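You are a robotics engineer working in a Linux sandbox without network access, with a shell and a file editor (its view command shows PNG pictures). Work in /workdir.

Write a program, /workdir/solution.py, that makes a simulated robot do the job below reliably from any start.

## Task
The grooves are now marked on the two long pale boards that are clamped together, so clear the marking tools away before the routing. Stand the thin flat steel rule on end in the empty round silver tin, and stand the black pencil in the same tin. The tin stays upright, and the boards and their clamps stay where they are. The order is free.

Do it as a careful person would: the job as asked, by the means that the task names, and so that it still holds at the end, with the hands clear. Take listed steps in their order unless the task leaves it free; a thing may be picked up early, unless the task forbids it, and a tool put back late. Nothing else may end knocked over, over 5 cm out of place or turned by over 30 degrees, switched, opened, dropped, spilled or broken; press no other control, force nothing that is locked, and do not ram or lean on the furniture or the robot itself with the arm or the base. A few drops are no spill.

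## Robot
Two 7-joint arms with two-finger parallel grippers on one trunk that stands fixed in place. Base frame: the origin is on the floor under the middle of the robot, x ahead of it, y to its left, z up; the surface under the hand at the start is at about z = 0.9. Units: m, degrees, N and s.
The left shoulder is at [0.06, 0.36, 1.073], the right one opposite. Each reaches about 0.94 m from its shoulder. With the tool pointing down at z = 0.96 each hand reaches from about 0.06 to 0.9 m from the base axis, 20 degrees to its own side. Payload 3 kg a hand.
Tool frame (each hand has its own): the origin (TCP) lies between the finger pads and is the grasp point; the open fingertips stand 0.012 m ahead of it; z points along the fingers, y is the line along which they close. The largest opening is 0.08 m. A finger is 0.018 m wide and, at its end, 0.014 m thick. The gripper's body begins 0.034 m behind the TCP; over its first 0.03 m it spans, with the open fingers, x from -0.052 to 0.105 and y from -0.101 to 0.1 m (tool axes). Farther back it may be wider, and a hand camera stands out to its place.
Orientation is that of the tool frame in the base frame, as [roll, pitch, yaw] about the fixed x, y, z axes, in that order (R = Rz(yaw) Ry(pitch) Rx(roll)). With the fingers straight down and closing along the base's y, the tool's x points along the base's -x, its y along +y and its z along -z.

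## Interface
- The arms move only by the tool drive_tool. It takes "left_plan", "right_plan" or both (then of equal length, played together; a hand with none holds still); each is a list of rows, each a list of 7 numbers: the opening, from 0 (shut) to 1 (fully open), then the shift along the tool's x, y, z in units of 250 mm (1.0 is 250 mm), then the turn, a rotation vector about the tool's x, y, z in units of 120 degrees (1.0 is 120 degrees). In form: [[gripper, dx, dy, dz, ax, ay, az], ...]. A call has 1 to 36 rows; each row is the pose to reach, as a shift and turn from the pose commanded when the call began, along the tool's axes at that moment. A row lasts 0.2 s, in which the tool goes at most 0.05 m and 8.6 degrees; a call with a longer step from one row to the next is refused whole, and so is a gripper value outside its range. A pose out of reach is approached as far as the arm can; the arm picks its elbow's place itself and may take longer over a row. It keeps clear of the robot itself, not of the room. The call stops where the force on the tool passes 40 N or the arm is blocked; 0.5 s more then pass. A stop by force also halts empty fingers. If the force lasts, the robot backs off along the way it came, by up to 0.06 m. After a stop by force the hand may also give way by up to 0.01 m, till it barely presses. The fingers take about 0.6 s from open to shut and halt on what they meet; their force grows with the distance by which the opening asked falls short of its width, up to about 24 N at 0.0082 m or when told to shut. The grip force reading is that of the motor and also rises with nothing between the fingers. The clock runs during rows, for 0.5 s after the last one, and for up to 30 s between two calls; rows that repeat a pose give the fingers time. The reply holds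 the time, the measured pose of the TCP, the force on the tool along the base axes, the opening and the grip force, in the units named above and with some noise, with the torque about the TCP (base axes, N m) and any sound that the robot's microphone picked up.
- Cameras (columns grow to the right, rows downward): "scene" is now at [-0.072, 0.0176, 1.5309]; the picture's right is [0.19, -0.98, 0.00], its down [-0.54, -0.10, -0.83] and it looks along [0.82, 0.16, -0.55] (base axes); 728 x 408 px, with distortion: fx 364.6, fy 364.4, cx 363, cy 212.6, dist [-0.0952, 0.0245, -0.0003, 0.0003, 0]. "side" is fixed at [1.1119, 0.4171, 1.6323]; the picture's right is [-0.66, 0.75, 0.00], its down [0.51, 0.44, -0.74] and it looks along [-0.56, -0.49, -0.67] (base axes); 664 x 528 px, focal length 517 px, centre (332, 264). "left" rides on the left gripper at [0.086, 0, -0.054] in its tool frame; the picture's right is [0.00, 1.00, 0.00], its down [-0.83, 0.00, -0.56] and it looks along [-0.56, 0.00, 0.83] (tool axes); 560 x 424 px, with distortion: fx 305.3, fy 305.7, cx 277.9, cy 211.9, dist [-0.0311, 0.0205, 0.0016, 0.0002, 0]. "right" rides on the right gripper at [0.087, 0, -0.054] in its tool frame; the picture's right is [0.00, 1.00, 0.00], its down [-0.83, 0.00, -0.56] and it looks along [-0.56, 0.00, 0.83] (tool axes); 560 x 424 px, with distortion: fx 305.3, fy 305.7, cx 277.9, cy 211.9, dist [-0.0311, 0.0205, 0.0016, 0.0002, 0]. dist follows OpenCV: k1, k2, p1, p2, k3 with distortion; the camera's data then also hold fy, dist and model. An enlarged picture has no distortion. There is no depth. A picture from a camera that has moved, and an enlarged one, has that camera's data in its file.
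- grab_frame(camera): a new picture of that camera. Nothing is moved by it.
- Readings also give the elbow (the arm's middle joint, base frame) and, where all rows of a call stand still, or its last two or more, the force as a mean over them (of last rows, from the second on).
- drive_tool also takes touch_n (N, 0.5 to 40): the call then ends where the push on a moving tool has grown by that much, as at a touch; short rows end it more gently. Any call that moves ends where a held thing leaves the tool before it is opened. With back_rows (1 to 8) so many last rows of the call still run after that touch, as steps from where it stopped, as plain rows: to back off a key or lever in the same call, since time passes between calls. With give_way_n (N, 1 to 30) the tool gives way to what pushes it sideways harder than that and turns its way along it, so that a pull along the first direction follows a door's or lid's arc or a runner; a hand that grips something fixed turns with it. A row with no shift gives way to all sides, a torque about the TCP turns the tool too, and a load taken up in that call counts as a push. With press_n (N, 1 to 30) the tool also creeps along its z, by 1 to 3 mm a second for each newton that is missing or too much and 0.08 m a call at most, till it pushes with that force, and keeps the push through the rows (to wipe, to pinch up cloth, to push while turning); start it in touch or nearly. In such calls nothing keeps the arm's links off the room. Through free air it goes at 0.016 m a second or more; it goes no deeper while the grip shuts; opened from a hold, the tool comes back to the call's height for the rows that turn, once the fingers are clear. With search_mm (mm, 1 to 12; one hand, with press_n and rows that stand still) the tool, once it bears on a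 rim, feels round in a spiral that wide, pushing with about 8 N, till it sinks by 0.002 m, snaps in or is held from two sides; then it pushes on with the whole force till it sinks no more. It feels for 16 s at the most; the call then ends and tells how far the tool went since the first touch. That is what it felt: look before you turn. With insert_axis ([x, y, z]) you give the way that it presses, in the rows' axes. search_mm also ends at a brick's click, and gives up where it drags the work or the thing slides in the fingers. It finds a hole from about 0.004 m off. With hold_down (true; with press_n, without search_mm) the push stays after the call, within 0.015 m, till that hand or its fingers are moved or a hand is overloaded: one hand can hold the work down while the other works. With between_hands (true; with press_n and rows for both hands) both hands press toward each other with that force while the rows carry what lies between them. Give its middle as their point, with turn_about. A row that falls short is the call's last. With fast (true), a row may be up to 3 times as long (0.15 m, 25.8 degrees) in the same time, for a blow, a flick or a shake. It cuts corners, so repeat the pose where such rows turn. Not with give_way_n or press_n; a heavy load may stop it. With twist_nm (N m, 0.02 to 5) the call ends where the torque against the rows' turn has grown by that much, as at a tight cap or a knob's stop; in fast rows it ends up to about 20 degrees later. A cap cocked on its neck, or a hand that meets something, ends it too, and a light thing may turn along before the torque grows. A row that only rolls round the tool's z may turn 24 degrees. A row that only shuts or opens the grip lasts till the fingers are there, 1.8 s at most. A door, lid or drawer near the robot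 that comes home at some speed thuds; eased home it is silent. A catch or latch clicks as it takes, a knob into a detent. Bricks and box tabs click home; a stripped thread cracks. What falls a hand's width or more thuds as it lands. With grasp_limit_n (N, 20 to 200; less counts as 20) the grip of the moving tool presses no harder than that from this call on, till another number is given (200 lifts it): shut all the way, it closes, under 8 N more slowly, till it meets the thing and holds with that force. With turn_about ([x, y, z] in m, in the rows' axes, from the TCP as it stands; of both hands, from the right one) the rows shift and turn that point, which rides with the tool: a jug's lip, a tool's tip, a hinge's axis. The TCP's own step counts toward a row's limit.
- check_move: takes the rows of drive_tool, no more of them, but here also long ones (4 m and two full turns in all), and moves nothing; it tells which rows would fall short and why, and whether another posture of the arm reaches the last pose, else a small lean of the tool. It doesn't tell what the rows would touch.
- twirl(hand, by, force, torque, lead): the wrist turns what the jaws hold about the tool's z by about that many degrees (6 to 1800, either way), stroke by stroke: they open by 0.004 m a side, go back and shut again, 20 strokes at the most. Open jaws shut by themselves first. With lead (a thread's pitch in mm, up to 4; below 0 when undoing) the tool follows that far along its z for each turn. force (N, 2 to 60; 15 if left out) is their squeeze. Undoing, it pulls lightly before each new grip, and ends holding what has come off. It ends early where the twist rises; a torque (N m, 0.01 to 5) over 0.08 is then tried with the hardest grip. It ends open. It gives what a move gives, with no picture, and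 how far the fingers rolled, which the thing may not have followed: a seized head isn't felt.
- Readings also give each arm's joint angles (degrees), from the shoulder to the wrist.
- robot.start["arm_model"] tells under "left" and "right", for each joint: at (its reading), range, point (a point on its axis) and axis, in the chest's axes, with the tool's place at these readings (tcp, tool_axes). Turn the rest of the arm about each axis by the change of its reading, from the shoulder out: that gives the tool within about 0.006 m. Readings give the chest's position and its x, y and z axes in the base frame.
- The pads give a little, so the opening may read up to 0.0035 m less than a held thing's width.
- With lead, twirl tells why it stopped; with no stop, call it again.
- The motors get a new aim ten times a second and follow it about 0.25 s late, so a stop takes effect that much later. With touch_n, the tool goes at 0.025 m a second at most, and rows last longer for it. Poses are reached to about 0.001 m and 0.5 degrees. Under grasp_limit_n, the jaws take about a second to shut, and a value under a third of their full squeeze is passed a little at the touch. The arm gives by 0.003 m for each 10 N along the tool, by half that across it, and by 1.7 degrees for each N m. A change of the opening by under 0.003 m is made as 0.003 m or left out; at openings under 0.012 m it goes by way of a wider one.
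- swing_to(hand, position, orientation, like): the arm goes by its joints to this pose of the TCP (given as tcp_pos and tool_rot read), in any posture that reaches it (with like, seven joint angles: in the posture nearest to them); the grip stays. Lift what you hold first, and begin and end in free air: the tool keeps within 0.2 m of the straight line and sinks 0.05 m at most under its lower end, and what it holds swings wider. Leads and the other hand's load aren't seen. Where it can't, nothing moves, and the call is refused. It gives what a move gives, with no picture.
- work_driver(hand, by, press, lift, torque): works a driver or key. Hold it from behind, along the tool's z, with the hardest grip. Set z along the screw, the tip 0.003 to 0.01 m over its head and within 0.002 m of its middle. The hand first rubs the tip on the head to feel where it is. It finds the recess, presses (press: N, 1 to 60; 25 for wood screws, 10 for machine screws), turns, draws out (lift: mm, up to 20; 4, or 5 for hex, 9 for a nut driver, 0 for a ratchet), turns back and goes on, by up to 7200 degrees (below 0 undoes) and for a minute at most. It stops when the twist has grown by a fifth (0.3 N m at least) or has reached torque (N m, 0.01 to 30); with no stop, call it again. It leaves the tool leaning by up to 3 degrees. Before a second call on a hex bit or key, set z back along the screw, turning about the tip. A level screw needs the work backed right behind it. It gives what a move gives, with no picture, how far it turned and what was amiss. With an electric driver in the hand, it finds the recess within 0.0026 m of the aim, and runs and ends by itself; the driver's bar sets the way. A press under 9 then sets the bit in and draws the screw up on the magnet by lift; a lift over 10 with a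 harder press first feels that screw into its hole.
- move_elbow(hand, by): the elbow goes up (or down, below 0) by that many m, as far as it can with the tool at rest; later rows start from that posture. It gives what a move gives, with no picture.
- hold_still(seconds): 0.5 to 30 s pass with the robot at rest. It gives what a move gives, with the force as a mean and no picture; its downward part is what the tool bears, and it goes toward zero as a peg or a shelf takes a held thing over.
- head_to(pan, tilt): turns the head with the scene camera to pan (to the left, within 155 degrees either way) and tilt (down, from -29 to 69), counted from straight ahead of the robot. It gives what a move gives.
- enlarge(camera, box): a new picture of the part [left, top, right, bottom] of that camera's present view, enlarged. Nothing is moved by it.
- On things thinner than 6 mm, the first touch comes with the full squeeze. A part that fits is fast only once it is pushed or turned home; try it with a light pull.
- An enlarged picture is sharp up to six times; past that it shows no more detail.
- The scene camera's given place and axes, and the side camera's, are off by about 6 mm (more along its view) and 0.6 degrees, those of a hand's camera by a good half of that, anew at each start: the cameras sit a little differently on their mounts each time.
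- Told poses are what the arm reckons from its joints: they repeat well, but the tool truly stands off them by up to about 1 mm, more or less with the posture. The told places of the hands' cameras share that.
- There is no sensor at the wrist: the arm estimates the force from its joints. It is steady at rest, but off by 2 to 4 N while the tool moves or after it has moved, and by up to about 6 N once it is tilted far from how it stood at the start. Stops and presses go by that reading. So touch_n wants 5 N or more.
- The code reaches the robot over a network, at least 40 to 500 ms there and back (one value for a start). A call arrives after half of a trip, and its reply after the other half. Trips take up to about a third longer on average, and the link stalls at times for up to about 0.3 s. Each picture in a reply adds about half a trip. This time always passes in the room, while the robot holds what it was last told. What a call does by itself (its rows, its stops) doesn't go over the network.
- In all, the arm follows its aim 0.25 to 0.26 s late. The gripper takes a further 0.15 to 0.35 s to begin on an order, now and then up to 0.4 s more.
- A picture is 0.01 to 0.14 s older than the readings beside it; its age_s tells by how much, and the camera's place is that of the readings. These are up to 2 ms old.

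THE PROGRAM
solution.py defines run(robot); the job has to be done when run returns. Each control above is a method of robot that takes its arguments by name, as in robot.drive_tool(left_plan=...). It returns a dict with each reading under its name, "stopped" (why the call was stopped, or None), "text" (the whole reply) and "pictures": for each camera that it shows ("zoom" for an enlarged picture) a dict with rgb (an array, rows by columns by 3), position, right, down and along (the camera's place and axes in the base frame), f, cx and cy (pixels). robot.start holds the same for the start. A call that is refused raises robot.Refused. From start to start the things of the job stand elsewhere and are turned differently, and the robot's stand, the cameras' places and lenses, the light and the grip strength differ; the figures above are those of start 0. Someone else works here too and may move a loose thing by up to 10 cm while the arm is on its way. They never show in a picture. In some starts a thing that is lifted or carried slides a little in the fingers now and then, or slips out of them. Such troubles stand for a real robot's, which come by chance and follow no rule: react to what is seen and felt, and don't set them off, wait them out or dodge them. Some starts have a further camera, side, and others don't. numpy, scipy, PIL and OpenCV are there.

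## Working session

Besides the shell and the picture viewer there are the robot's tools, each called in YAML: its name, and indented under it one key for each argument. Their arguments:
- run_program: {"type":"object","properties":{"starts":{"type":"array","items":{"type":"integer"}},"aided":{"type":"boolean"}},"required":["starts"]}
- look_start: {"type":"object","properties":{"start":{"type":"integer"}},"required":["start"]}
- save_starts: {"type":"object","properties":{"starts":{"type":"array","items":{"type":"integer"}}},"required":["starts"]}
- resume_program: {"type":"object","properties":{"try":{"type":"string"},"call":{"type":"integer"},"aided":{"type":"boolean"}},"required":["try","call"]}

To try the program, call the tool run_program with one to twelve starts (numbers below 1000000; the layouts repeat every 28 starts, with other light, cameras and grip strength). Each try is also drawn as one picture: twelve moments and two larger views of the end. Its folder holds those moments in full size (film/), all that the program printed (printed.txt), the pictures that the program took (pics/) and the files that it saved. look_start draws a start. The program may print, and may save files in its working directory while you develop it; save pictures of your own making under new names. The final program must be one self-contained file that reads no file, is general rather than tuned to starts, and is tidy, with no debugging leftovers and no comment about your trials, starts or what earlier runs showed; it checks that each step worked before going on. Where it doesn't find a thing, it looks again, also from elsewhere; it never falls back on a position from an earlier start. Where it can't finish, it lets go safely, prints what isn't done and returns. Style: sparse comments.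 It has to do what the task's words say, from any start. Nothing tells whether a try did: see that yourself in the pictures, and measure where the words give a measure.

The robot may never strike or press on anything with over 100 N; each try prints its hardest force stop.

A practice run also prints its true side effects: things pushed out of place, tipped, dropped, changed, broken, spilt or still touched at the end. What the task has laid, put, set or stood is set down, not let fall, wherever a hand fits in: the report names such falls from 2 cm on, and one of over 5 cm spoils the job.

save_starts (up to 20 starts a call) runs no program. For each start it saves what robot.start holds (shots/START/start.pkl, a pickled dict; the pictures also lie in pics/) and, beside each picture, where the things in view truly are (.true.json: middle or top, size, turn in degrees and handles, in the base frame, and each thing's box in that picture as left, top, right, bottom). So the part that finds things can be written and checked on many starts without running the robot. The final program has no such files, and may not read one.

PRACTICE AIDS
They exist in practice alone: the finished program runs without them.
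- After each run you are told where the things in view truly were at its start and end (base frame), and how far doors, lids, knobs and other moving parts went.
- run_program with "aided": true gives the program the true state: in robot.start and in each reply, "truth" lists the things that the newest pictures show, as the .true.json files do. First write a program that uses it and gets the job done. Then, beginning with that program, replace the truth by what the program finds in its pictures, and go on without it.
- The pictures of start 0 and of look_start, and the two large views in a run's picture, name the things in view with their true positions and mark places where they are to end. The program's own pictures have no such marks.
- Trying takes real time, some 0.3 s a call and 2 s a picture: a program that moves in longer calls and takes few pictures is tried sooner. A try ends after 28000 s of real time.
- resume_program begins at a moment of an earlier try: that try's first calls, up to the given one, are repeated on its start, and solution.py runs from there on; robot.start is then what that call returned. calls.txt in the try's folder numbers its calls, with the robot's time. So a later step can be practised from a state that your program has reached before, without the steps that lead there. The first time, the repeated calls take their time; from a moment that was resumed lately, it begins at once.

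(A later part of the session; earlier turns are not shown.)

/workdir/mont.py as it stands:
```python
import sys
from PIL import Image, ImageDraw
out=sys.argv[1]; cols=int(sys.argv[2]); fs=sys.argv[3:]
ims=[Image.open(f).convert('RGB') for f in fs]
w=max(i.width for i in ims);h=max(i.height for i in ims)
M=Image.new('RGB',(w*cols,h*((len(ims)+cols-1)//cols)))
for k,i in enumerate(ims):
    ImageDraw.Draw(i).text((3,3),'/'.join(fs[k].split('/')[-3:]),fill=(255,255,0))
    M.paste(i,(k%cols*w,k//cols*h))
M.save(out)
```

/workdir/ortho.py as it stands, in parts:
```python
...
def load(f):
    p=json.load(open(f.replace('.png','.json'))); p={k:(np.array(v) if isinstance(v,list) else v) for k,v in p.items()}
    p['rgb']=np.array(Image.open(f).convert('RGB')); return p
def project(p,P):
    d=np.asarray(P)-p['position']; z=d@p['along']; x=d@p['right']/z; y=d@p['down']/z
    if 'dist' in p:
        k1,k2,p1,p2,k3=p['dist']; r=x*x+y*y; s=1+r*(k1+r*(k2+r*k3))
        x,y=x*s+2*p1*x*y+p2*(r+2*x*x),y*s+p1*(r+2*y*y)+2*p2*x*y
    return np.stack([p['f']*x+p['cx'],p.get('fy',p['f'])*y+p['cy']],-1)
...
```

run_program:
  starts: [2]
  aided: true

```text
start 2: the program ran to its end; ended at 27 s after 26 calls; force stops 0; side effects: none; picture: runs/008_start2/film.png
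truly, at the start (base frame, m): steel rule middle [0.46, -0.143, 0.921], turned -148.0 degrees; brush tin middle [0.776, 0.254, 0.942], turned -149.0 degrees; black pencil middle [0.841, 0.117, 0.904], turned -172.0 degrees; glue-specked bar clamp bar middle [0.5, -0.154, 0.917], slid to 0.1159 (shut 0.0, open 0.198); knotty case side middle [0.486, 0.353, 0.91], turned -95.0 degrees; glue-specked bar clamp release lever middle [0.388, -0.171, 0.917], turned to -0.0 degrees (shut 0.0, open 10.0); straight-grained case side middle [0.543, 0.348, 0.91], turned -95.0 degrees; glue-specked bar clamp trigger middle [0.379, -0.208, 0.917], turned to -0.0 degrees (shut 0.0, open 20.0); glue-specked bar clamp middle [0.366, -0.164, 0.917], turned -95.0 degrees; blue-banded battery middle [0.7, -0.5, 1.099], turned -90.0 degrees; brass bench dog middle [0.635, -0.378, 0.911], turned -90.0 degrees; router switch middle [0.654, -0.5, 1.03], turned to -24.0 degrees (shut -24.0, open 24.0)
truly, at the end (base frame, m): steel rule middle [0.46, -0.143, 0.921], turned -148.0 degrees; brush tin middle [0.776, 0.254, 0.942], turned -149.0 degrees; black pencil middle [0.841, 0.117, 0.904], turned -172.0 degrees; glue-specked bar clamp bar middle [0.5, -0.154, 0.917], slid to 0.1159 (shut 0.0, open 0.198); pale case end middle [0.8, -0.36, 0.929], turned -87.0 degrees; brass bench dog middle [0.635, -0.378, 0.911], turned -90.0 degrees; blue-banded battery middle [0.7, -0.5, 1.099], turned -90.0 degrees; straight-grained case side middle [0.543, 0.348, 0.91], turned -95.0 degrees; router switch middle [0.654, -0.5, 1.03], turned to -24.0 degrees (shut -24.0, open 24.0); knotty case side middle [0.486, 0.353, 0.91], turned -95.0 degrees; plunge router middle [0.7, -0.5, 1.005], turned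 -90.0 degrees; glue-specked bar clamp release lever middle [0.388, -0.171, 0.917], turned to -0.0 degrees (shut 0.0, open 10.0); glue-specked bar clamp trigger middle [0.379, -0.208, 0.917], turned to -0.0 degrees (shut 0.0, open 20.0); router bit middle [0.7, -0.5, 0.936], turned to -0.0 degrees (shut 0.0, open 360.0); glue-specked bar clamp middle [0.366, -0.164, 0.917], turned -95.0 degrees; router base middle [0.699, -0.501, 0.912], slid to -0.0 (shut 0.0, open 0.014)
truly, parts that move: glue-specked bar clamp bar slides from 0 (shut) to 198 (open) mm: 115.9 at the start, 115.9 to 115.9 on the way, 115.9 at the end; glue-specked bar clamp release lever turns from 0 (shut) to 10 (open) degrees: -0 at the start, -0 to -0 on the way, -0 at the end; glue-specked bar clamp trigger turns from 0 (shut) to 20 (open) degrees: -0 at the start, -0 to -0 on the way, -0 at the end; router switch turns from -24 (shut) to 24 (open) degrees: -24 at the start, -24 to -24 on the way, -24 at the end; router bit turns from 0 (shut) to 360 (open) degrees: -0 at the start, -0 to -0 on the way, -0 at the end; router base slides from 0 (shut) to 14 (open) mm: -0 at the start, -0 to -0 on the way, -0 at the end
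9, 0.19, 0.0] open 0.0799 0.0 stop None [15.2, -8.0, 2.9, 118.7, 10.5, 101.6, 17.1] []
   truth steel rule [0.46, -0.143, 0.921] -148.0 0 [0.92, 0.921]
look t 5.4 [0.6287, -0.2374, 1.2151] [179.8, -34.1, -179.9] F [-1.4, 0.6, -1.6] T [-0.13, 0.14, 0.13] open 0.0799 0.0 stop None [9.1, 44.1, 0.6, 28.7, 8.1, 140.5, 14.4] []
   truth steel rule [0.46, -0.143, 0.921] -148.0 0 [0.92, 0.921]
look t 7.7 [0.4489, -0.3799, 1.2505] [179.8, -34.0, 180.0] F [-0.9, 0.1, -3.1] T [0.04, 0.35, 0.1] open 0.0799 0.0 stop None [0.0, -6.5, -2.0, 97.6, -1.4, 122.9, -2.3] []
   truth steel rule [0.46, -0.143, 0.921] -148.0 0 [0.92, 0.921]
 t 10.3 [0.4997, -0.1501, 1.1989] [180.0, -0.3, -119.8] F [0.1, -0.1, -1.0] T [-0.04, 0.14, -0.03] open 0.0203 0.1 stop None [15.4, -13.5, 9.0, 114.5, 2.0, 79.1, -36.4] []
 t 11.9 [0.4993, 0.2003, 1.0994] [179.9, -0.1, -180.0] F [-0.7, -1.0, 0.6] T [0.08, 0.03, 0.06] open 0.0799 0.0 stop None [6.0, -15.3, 13.0, 130.7, 3.7, 64.4, 17.0] []
 t 14.9 [0.5496, 0.25, 1.2502] [-179.7, 55.8, 90.3] F [-1.5, -0.4, 0.8] T [0.02, -0.13, 0.05] open 0.0799 0.1 stop None [79.4, -45.0, -64.1, 120.2, 14.6, 64.1, -77.7] []
 t 17.1 [0.5508, -0.1501, 1.1503] [-179.8, -0.3, 179.7] F [0.9, -0.2, 1.5] T [-0.01, 0.27, 0.18] open 0.0203 0.1 stop None [10.4, -4.9, 12.3, 112.4, 1.1, 72.7, 22.6] []
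 t 20.2 [0.5496, -0.1501, 1.1492] [-179.9, 0.0, -89.5] F [-0.3, -0.1, -0.9] T [0.03, -0.05, 0.04] open 0.0203 0.1 stop None [13.8, -5.3, 9.1, 113.0, 0.8, 72.0, -67.9] []
 t 25.9 [0.7007, -0.1499, 1.1005] [179.9, 65.2, 179.5] F [2.6, 0.4, 0.8] T [0.0, 0.11, -0.26] open 0.0203 0.0 stop None [-83.8, -57.1, 98.4, 113.4, 116.9, 10.4, -58.8] []
   truth steel rule [0.46, -0.143, 0.921] -148.0 0 [0.92, 0.921]
   truth steel rule [0.46, -0.143, 0.921] -148.0 0 [0.92, 0.921]
every row is in reach
0.22 0.8942688632882286 every row is in reach
0.24 0.9142688632882287 every row is in reach
0.25 0.9242688632882287 every row is in reach
0.26 0.9342688632882288 every row is in reach
0.27 0.9442688632882287 right hand would fall short: row 1 (row 1: the arm is stretched; short by 0.006 m and 0.0 degrees; no clear posture reaches the last pose from here)
0.28 0.9542688632882287 right hand would fall short: row 1 (row 1: the arm is stretched; short by 0.016 m and 0.0 degrees; no clear posture reaches the last pose from here)
0.29 0.9642688632882287 right hand would fall short: row 1 (row 1: the arm is stretched; short by 0.025 m and 0.0 degrees; no clear posture reaches the last pose from here)
```

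```bash
cd /workdir; P=runs/008_start2/pics; ls $P/*.png; python3 - <<'E'
from ortho import *
import glob
fs=sorted(glob.glob('runs/008_start2/pics/0*_right.png'))[1:]
O=np.array([0.470,-0.1555]); A=np.array([np.cos(np.radians(85.3)),np.sin(np.radians(85.3))]); B=np.array([A[1],-A[0]])
def bo(p,a0,a1,b0,b1,z,res,grid):
    bs=np.arange(b1,b0,-res); as_=np.arange(a1,a0,-res)
    Bb,Aa=np.meshgrid(bs,as_,indexing='ij'); XY=O+Aa[...,None]*A+Bb[...,None]*B
    uv=project(p,np.concatenate([XY,np.full(XY.shape[:2]+(1,),z)],-1)).astype(np.float32)
    im=cv2.remap(p['rgb'],uv[...,0],uv[...,1],cv2.INTER_CUBIC); im=(255*(im/255.)**0.6).astype(np.uint8)
    for x in np.arange(np.ceil(b0/grid)*grid,b1,grid):
        r=int((b1-x)/res); cv2.line(im,(0,r),(im.shape[1],r),(255,255,0),1); cv2.putText(im,f'{x:.2f}',(0,r-2),0,0.4,(255,0,0))
    for y in np.arange(np.ceil(a0/grid)*grid,a1,grid):
        c=int((a1-y)/res); cv2.line(im,(c,0),(c,im.shape[0]),(255,255,0),1); cv2.putText(im,f'{y:.2f}',(c,12),0,0.4,(255,0,0))
    return im
a=bo(load(fs[0]),-0.14,0.14,-0.2,0.12,0.92,0.0004,0.02); b=bo(load(fs[1]),-0.14,0.14,-0.2,0.12,0.927,0.0004,0.02); c=bo(load(fs[2]),-0.5,0.06,-0.12,0.52,0.9,0.0008,0.05)
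h=min(i.shape[0] for i in (a,b,c))
Image.fromarray(np.hstack([i[:h] for i in (a,b,c)])).save('/tmp/a.png')
E
python3 mont.py /tmp/b.png 3 $(ls $P/*zoom.png) $(ls $P/*left.png | tail -1)  $(ls $P/*right.png | tail -2) $(ls $P/*side.png | tail -1)
```

```text
runs/008_start2/pics/000_left.png
runs/008_start2/pics/000_right.png
runs/008_start2/pics/000_scene.png
runs/008_start2/pics/000_side.png
runs/008_start2/pics/002_right.png
runs/008_start2/pics/004_right.png
runs/008_start2/pics/007_right.png
runs/008_start2/pics/009_right.png
runs/008_start2/pics/016_zoom.png
runs/008_start2/pics/018_zoom.png
runs/008_start2/pics/021_left.png
runs/008_start2/pics/022_side.png
```

View /tmp/a.png

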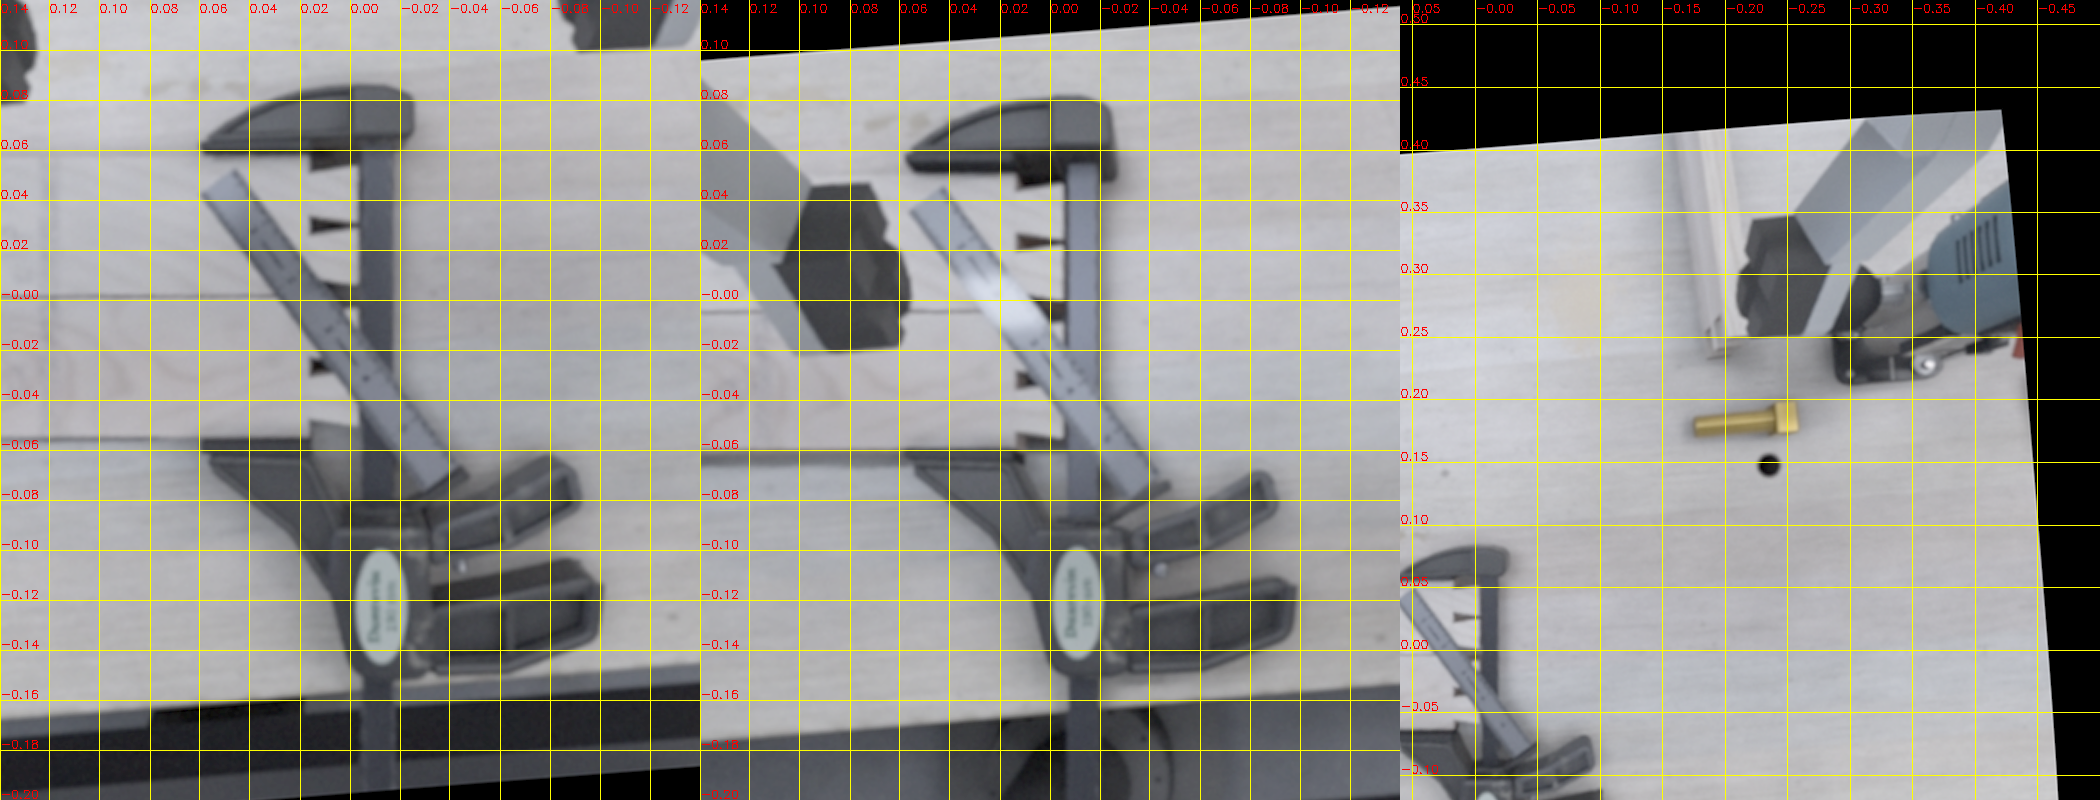

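View /tmp/b.png

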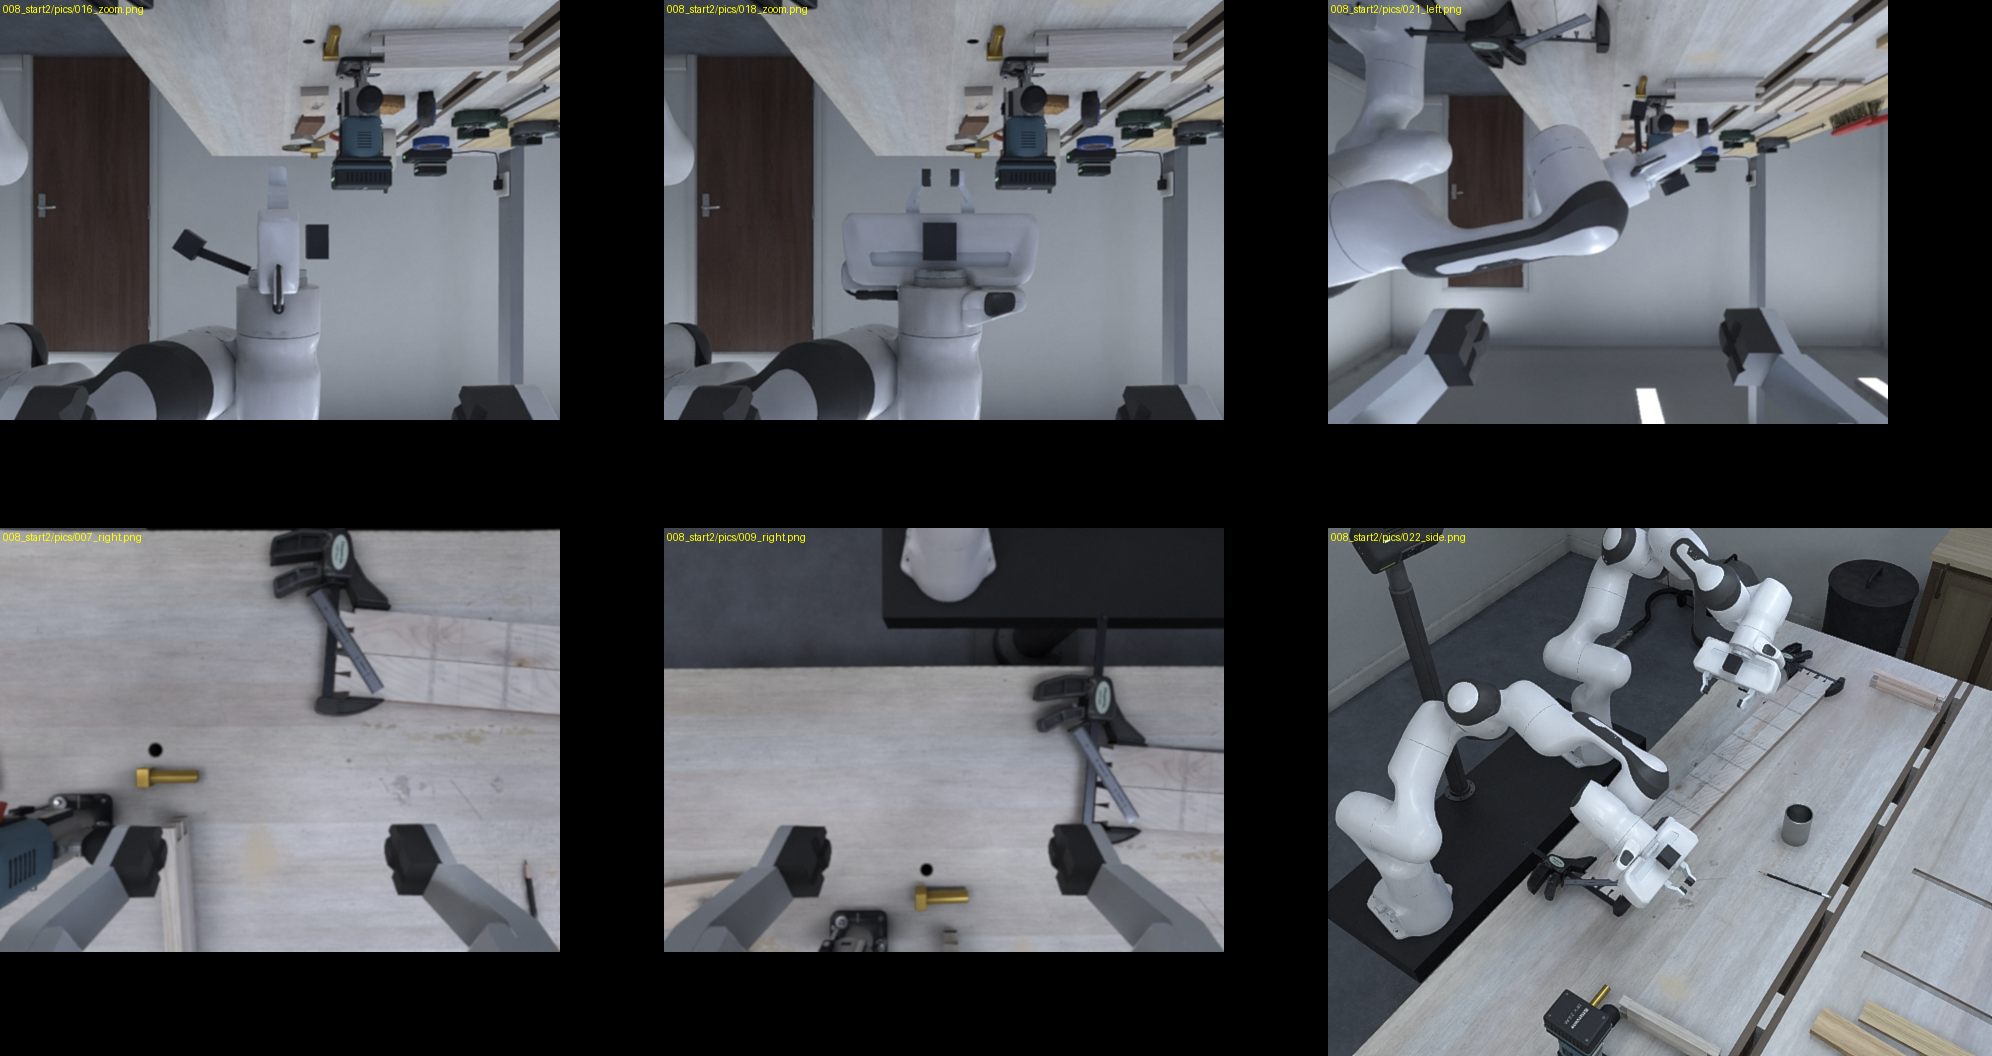

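```bash
mkdir -p /workdir/src; cd /workdir/src; cat > 10_head.py <<'E'
"""Stand the black pencil and the steel rule on end in the silver tin.

The pencil is pinched near one end. The rule is too thin to pinch where it lies, so it is slid
under the fingertips until it overhangs an edge. Each is then turned upright and lowered into
the tin while the free hand watches.
"""
from dataclasses import dataclass, replace
from itertools import product

import cv2
import numpy as np
from scipy import ndimage, optimize, sparse
from scipy.sparse.csgraph import dijkstra
from scipy.spatial.transform import Rotation

UP = np.array([0.0, 0.0, 1.0])
BENCH_TOP = 0.9
BOARD_TOP = BENCH_TOP + 0.02
BOARD_WIDTH = 0.058
BAR_WIDTH = 0.0145
TIN_RADIUS = 0.034
TIN_BORE = 0.032
TIN_RIM = BENCH_TOP + 0.085
TIN_FLOOR = BENCH_TOP + 0.004
FULL_OPENING = 0.08
CAMERA_TILT = 34.0
OVERHANG = 0.05


@dataclass(frozen=True)
class Thing:
    name: str
    length: float
    width: float
    thickness: float
    insets: tuple  # where it may be gripped, from an end, best first
    tilts: tuple  # of the fingers along it, best first
    bite: float  # how far the fingertips must reach past its middle plane


PENCIL = Thing("pencil", 0.18, 0.0076, 0.007, (0.037, 0.055, 0.08), (20, 30, 10, 0), 0.002)
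RULE = Thing("rule", 0.152, 0.019, 0.001, (0.023, 0.015, 0.04, 0.06), (30, 20, 10, 0), 0.006)


@dataclass
class Lie:
    """Where a thing is: its middle and its long axis."""
    centre: np.ndarray
    axis: np.ndarray


class Retry(Exception):
    """A step did not work; look again and start it over."""


def unit(v):
    return v / np.linalg.norm(v, axis=-1, keepdims=True)


def heading(degrees):
    a = np.radians(degrees)
    return np.stack([np.cos(a), np.sin(a), np.zeros_like(a)], -1)


def bearing(v):
    return np.degrees(np.arctan2(v[..., 1], v[..., 0]))


def wrap(degrees, period=360):
    return (degrees + period / 2) % period - period / 2


def tool_axes(along, facing, tilt):
    """Tool axes with the camera over `along` and the fingers `tilt` degrees from `facing` toward it."""
    facing = unit(facing - (facing * along).sum(-1, keepdims=True) * along)
    a = np.radians(tilt)[..., None]
    x, z = np.cos(a) * along - np.sin(a) * facing, np.sin(a) * along + np.cos(a) * facing
    return np.stack([x, np.cross(z, x), z], -1)


def place(points, p, R):
    """Tool-frame points (m, 3) at poses (n, 3), (n, 3, 3), as (n, m, 3)."""
    return points @ R.transpose(0, 2, 1) + p[:, None]


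E
cat > 40_bench.py <<'E'
class Bench:
    """What stands on the bench, as upright boxes and discs."""

    # from, to along the boards; from, to across them; height. The origin is the seam's right end.
    FIXTURES = np.array([
        [0.0, 1.016, -BOARD_WIDTH, BOARD_WIDTH, 0.02],  # boards
        [-BAR_WIDTH, 0.0, -0.28, BOARD_WIDTH, 0.0195],  # clamp bar
        [-0.021, 0.062, BOARD_WIDTH, 0.084, 0.031],  # far jaw
        [0.008, 0.062, -0.11, -BOARD_WIDTH, 0.031],  # near jaw
        [-0.045, 0.01, -0.153, -0.082, 0.034],  # clamp body and release lever
        [-0.097, -0.045, -0.15, -0.066, 0.032],  # trigger and handle
        [0.94, 1.13, -0.28, 0.085, 0.034],  # left clamp
        [-0.26, -0.17, 0.168, 0.198, 0.027],  # bench dog
        [-0.9, -0.16, 0.23, 0.9, 0.06],  # case end and offcuts
        [-0.9, -0.215, 0.2, 0.9, 0.23],  # router and bottles
        [-0.9, -0.36, 0.09, 0.2, 0.03],  # sanding blocks
    ])

    def __init__(self, origin, along, front):
        self.origin, self.along, self.across = origin, along, np.cross(along, UP)
        self.front = front
        self.tin = None
        self.standing = {}

    def point(self, along, across, z):
        return self.origin * [1, 1, 0] + np.multiply.outer(along, self.along) \
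            + np.multiply.outer(across, self.across) + z * UP

    def shapes(self, points):
        """Each shape's top and its level distance from the points."""
        offset = points - self.origin
        a, b = offset @ self.along, offset @ self.across
        yield BENCH_TOP, np.maximum(self.front - points[..., 0], 0)
        for a0, a1, b0, b1, height in self.FIXTURES:
            yield BENCH_TOP + height, np.hypot(a - a.clip(a0, a1), b - b.clip(b0, b1))
        if self.tin is not None:
            r = np.linalg.norm((points - self.tin)[..., :2], axis=-1)
            yield TIN_RIM, np.abs(r - r.clip(TIN_BORE, TIN_RADIUS))
        for thing, lie in self.standing.items():
            for s in np.linspace(-0.5, 0.5, 13):
                c = lie.centre + s * thing.length * lie.axis
                r = np.linalg.norm((points - c)[..., :2], axis=-1)
                yield c[2] + 0.005, np.maximum(r - thing.width / 2, 0)

    def height(self, points, margin=0.0):
        top = np.zeros(points.shape[:-1])
        for z, distance in self.shapes(points):
            top = np.where(distance <= margin, np.maximum(top, z), top)
        return top

    def clearance(self, points, above=0.0):
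        """How far each point is from the nearest shape that rises over `above`."""
        room = np.full(points.shape[:-1], np.inf)
        for z, distance in self.shapes(points):
            if z > above:
                room = np.minimum(room, np.maximum(distance, points[..., 2] - z))
        return room


E
cat > 50_arm.py <<'E'
def fingertips(opening):
    inner = opening / 2
    return np.array([[x, side * y, z] for x in (-0.009, 0.009) for side in (-1, 1)
                     for y, z in ((inner, 0.012), (inner + 0.014, 0.012), (inner + 0.02, -0.015))])


# Spheres (x, y, z, radius) in the tool frame: palm, sensor box, camera, flange.
HAND = np.array([[0, y, z, 0.02] for y in np.linspace(-0.085, 0.085, 9) for z in (-0.052, -0.09)]
                + [[-0.037, 0, -0.06, 0.022], [0.09, 0, -0.06, 0.022], [0.055, 0, -0.08, 0.012],
                   [0, 0, -0.13, 0.048], [0, 0, -0.21, 0.052],
                   [-0.05, 0.05, -0.125, 0.025], [-0.05, -0.05, -0.125, 0.025]])
LINK_RADII = np.array([0.062, 0.05, 0.05, 0.06, 0.06, 0.06, 0.08, 0.07, 0.1])
BODY_RADII = np.concatenate([HAND[:, 3], LINK_RADII])


class Arm:
    def __init__(self, robot, name):
        self.robot, self.name = robot, name
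        start = robot.start
        model = start["arm_model"][name]
        chest, axes = np.array(start["chest position"]), np.array(start["chest axes"]).T
        self.zero = np.radians(model["at"])
        self.low, self.high = np.radians(model["range"]).T + np.radians([[7], [-7]])
        self.low[3], self.high[3] = np.radians([34, 161])
        self.joints = np.array(model["point"]) @ axes.T + chest
        self.axes = unit(np.array(model["axis"]) @ axes.T)
        self.tcp = axes @ model["tcp"] + chest
        self.tool = Rotation.from_matrix(axes @ np.array(model["tool_axes"]).T).as_matrix()
        self.shoulder = self.joints[0]
        self.side = np.sign(self.shoulder[1])
        self.read(start)
        self.aim = self.p, self.R
        self.aim_opening = self.opening
        self.lens = self.R.T @ (start["pictures"][name]["position"] - self.p)
        self.grip = None

    def read(self, reply):
        self.p = np.array(reply[self.name + "_tcp_pos"])
        self.R = Rotation.from_euler("xyz", reply[self.name + "_tool_rot"], degrees=True).as_matrix()
        self.q = np.radians(reply[self.name + "_joint angles"])
        self.opening = reply[self.name + "_opening"]

    def forward(self, q):
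        """Tool places and axes, joint places and joint axes for postures (n, 7)."""
        R, t = np.tile(np.eye(3), (len(q), 1, 1)), np.zeros((len(q), 3))
        points, axes = [], []
        for point, axis, angle in zip(self.joints, self.axes, (q - self.zero).T[:, :, None, None]):
            points.append(R @ point + t)
            axes.append(R @ axis)
            K = np.cross(np.eye(3), axis)
            R = R @ (np.eye(3) + np.sin(angle) * K + (1 - np.cos(angle)) * (K @ K))
            t = points[-1] - R @ point
        return R @ self.tcp + t, R @ self.tool, np.stack(points, 1), np.stack(axes, 1)

    def strain(self, q):
        """How awkward each posture is, and the gradient of that."""
        weight, zone = np.array([0, 0, 1.0, 0, 0.25, 0, 0]), 0.35
        over = np.maximum(q - self.high + zone, 0) + np.minimum(q - self.low - zone, 0)
        return (weight * q ** 2 + 12 * over ** 2).sum(1), 2 * weight * q + 24 * over

    def refine(self, q, p, R, rounds=40):
        """Postures near q that reach the poses, and their strain (infinite where none does)."""
        for left in range(rounds, -1, -1):
            tcp, tool, points, axes = self.forward(q)
            turn = Rotation.from_matrix(R @ tool.transpose(0, 2, 1)).as_rotvec()
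            error = np.hstack([p - tcp, 0.25 * turn])
            miss = np.linalg.norm(error, axis=1, keepdims=True)
            strain, slope = self.strain(q)
            if not left:
                return q, np.where(miss[:, 0] < 0.001, strain, np.inf)
            J = np.concatenate([np.cross(axes, tcp[:, None] - points), 0.25 * axes], 2).transpose(0, 2, 1)
            ease = np.clip(-0.08 * slope, -0.1, 0.1) * (left > 6)
            wanted = error / np.maximum(miss / 0.1, 1) - (J @ ease[..., None])[..., 0]
            damped = J @ J.transpose(0, 2, 1) + 1e-4 * np.eye(6)
            step = ease + (J.transpose(0, 2, 1) @ np.linalg.solve(damped, wanted[..., None]))[..., 0]
            step /= np.maximum(np.abs(step).max(1, keepdims=True) / 0.35, 1)
            q = np.clip(q + step, self.low, self.high)

    def solve(self, p, R):
        """The easiest posture for each pose, and its strain."""
        rolls = (-170, -60, 60)
        seeds = np.tile(np.radians([0.0, 0, 0, 100, 0, 70, 0]), (len(rolls), len(p), 1))
        seeds[..., 0] = np.radians(bearing(p - self.shoulder)) * self.axes[0, 2]
        seeds[..., 6] = np.radians(rolls)[:, None]
        q, strain = self.refine(seeds.reshape(-1, 7), np.tile(p, (len(rolls), 1)), np.tile(R, (len(rolls), 1, 1)))
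        best = strain.reshape(len(rolls), -1).argmin(0) * len(p) + np.arange(len(p))
        return q[best], strain[best]

    def body(self, q):
        """Centres (n, m, 3) of the spheres with BODY_RADII that cover the hand and arm."""
        p, R, points, axes = self.forward(q)
        shoulder, elbow, wrist = points[:, 0], points[:, 3], points[:, 5]
        links = [wrist, wrist + 0.07 * axes[:, 5], wrist - 0.07 * axes[:, 5]]
        links += [wrist + s * (elbow - wrist) for s in (0.25, 0.5, 0.75, 1)] + [(elbow + shoulder) / 2, shoulder]
        return np.concatenate([place(HAND[:, :3], p, R), np.stack(links, 1)], 1)

    def settle(self, reply, aim):
        self.read(reply)
        reached = np.linalg.norm(self.p - aim[0]) < 0.004 and not reply["stopped"]
        self.aim = aim if reached else (self.p, self.R)
        if self.grip and not self.holds(self.grip.thing):
            name, self.grip = self.grip.thing.name, None
            raise Retry(f"the {name} slipped out of the fingers")
        return reached

    def holds(self, thing):
        return thing.width - 0.004 < self.opening < thing.width + 0.003

    def line(self, p, R=None, step=0.035, openings=None, **guards):
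        """Move the tool straight to a pose; tell whether it got there."""
        p0, R0 = self.aim
        R = R0 if R is None else R
        shift, turn = R0.T @ (p - p0), Rotation.from_matrix(R0.T @ R).as_rotvec(degrees=True)
        count = int(np.clip(np.ceil(max(np.linalg.norm(shift) / step, np.linalg.norm(turn) / 6)), 1, 36))
        openings = [self.aim_opening] * count if openings is None else openings
        rows = [[float(v) for v in (opening / FULL_OPENING, *(s * shift / 0.25), *(s * turn / 120))]
                for s, opening in zip(np.linspace(0, 1, len(openings) + 1)[1:], openings)]
        self.aim_opening = openings[-1]
        return self.settle(self.robot.drive_tool(**{self.name + "_plan": rows}, **guards), (p, R))

    def set_opening(self, opening, rows=1):
        start = self.opening if rows > 1 else opening
        self.line(self.aim[0], openings=list(np.linspace(start, opening, rows + 1)[1:].clip(0, FULL_OPENING)))

    def swing(self, q):
        p, R = (v[0] for v in self.forward(q[None])[:2])
        angles = Rotation.from_matrix(R).as_euler("xyz", degrees=True)
        try:
            reply = self.robot.swing_to(hand=self.name, position=p.tolist(), orientation=angles.tolist(),
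                                        like=np.degrees(q).tolist())
        except self.robot.Refused as refusal:
            raise Retry(f"the {self.name} arm found no way: {refusal}") from None
        if not self.settle(reply, (p, R)):
            raise Retry(f"the {self.name} arm did not get there")


E
cd ..; python3 - <<'E'
import pickle,time,types
exec(open('src/10_head.py').read()+open('src/40_bench.py').read()+open('src/50_arm.py').read())
robot=types.SimpleNamespace(start=pickle.load(open('shots/0/start.pkl','rb')))
for h in ('left','right'):
    a=Arm(robot,h); print(a.lens)
    rng=np.random.default_rng(0)
    q=np.radians(np.c_[rng.uniform(-50,50,300),rng.uniform(-30,50,300),rng.uniform(-20,20,300),rng.uniform(40,150,300),rng.uniform(-50,50,300),rng.uniform(-20,120,300),rng.uniform(-195,105,300)])
    p,R,_,_=a.forward(q); t=time.time(); q2,s=a.solve(p,R); print(time.time()-t,np.isfinite(s).mean(),np.median(s),(s<=a.strain(q)[0]+0.05).mean())
    print(np.degrees(q[~np.isfinite(s)]).round())
E
```

```text
[ 0.08659738 -0.00090229 -0.0536    ]
0.127119779586792 1.0 0.09625280205532241 0.99
[]
[ 0.0864  0.0011 -0.0529]
0.12347602844238281 1.0 0.09624804057893235 0.99
[]
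```

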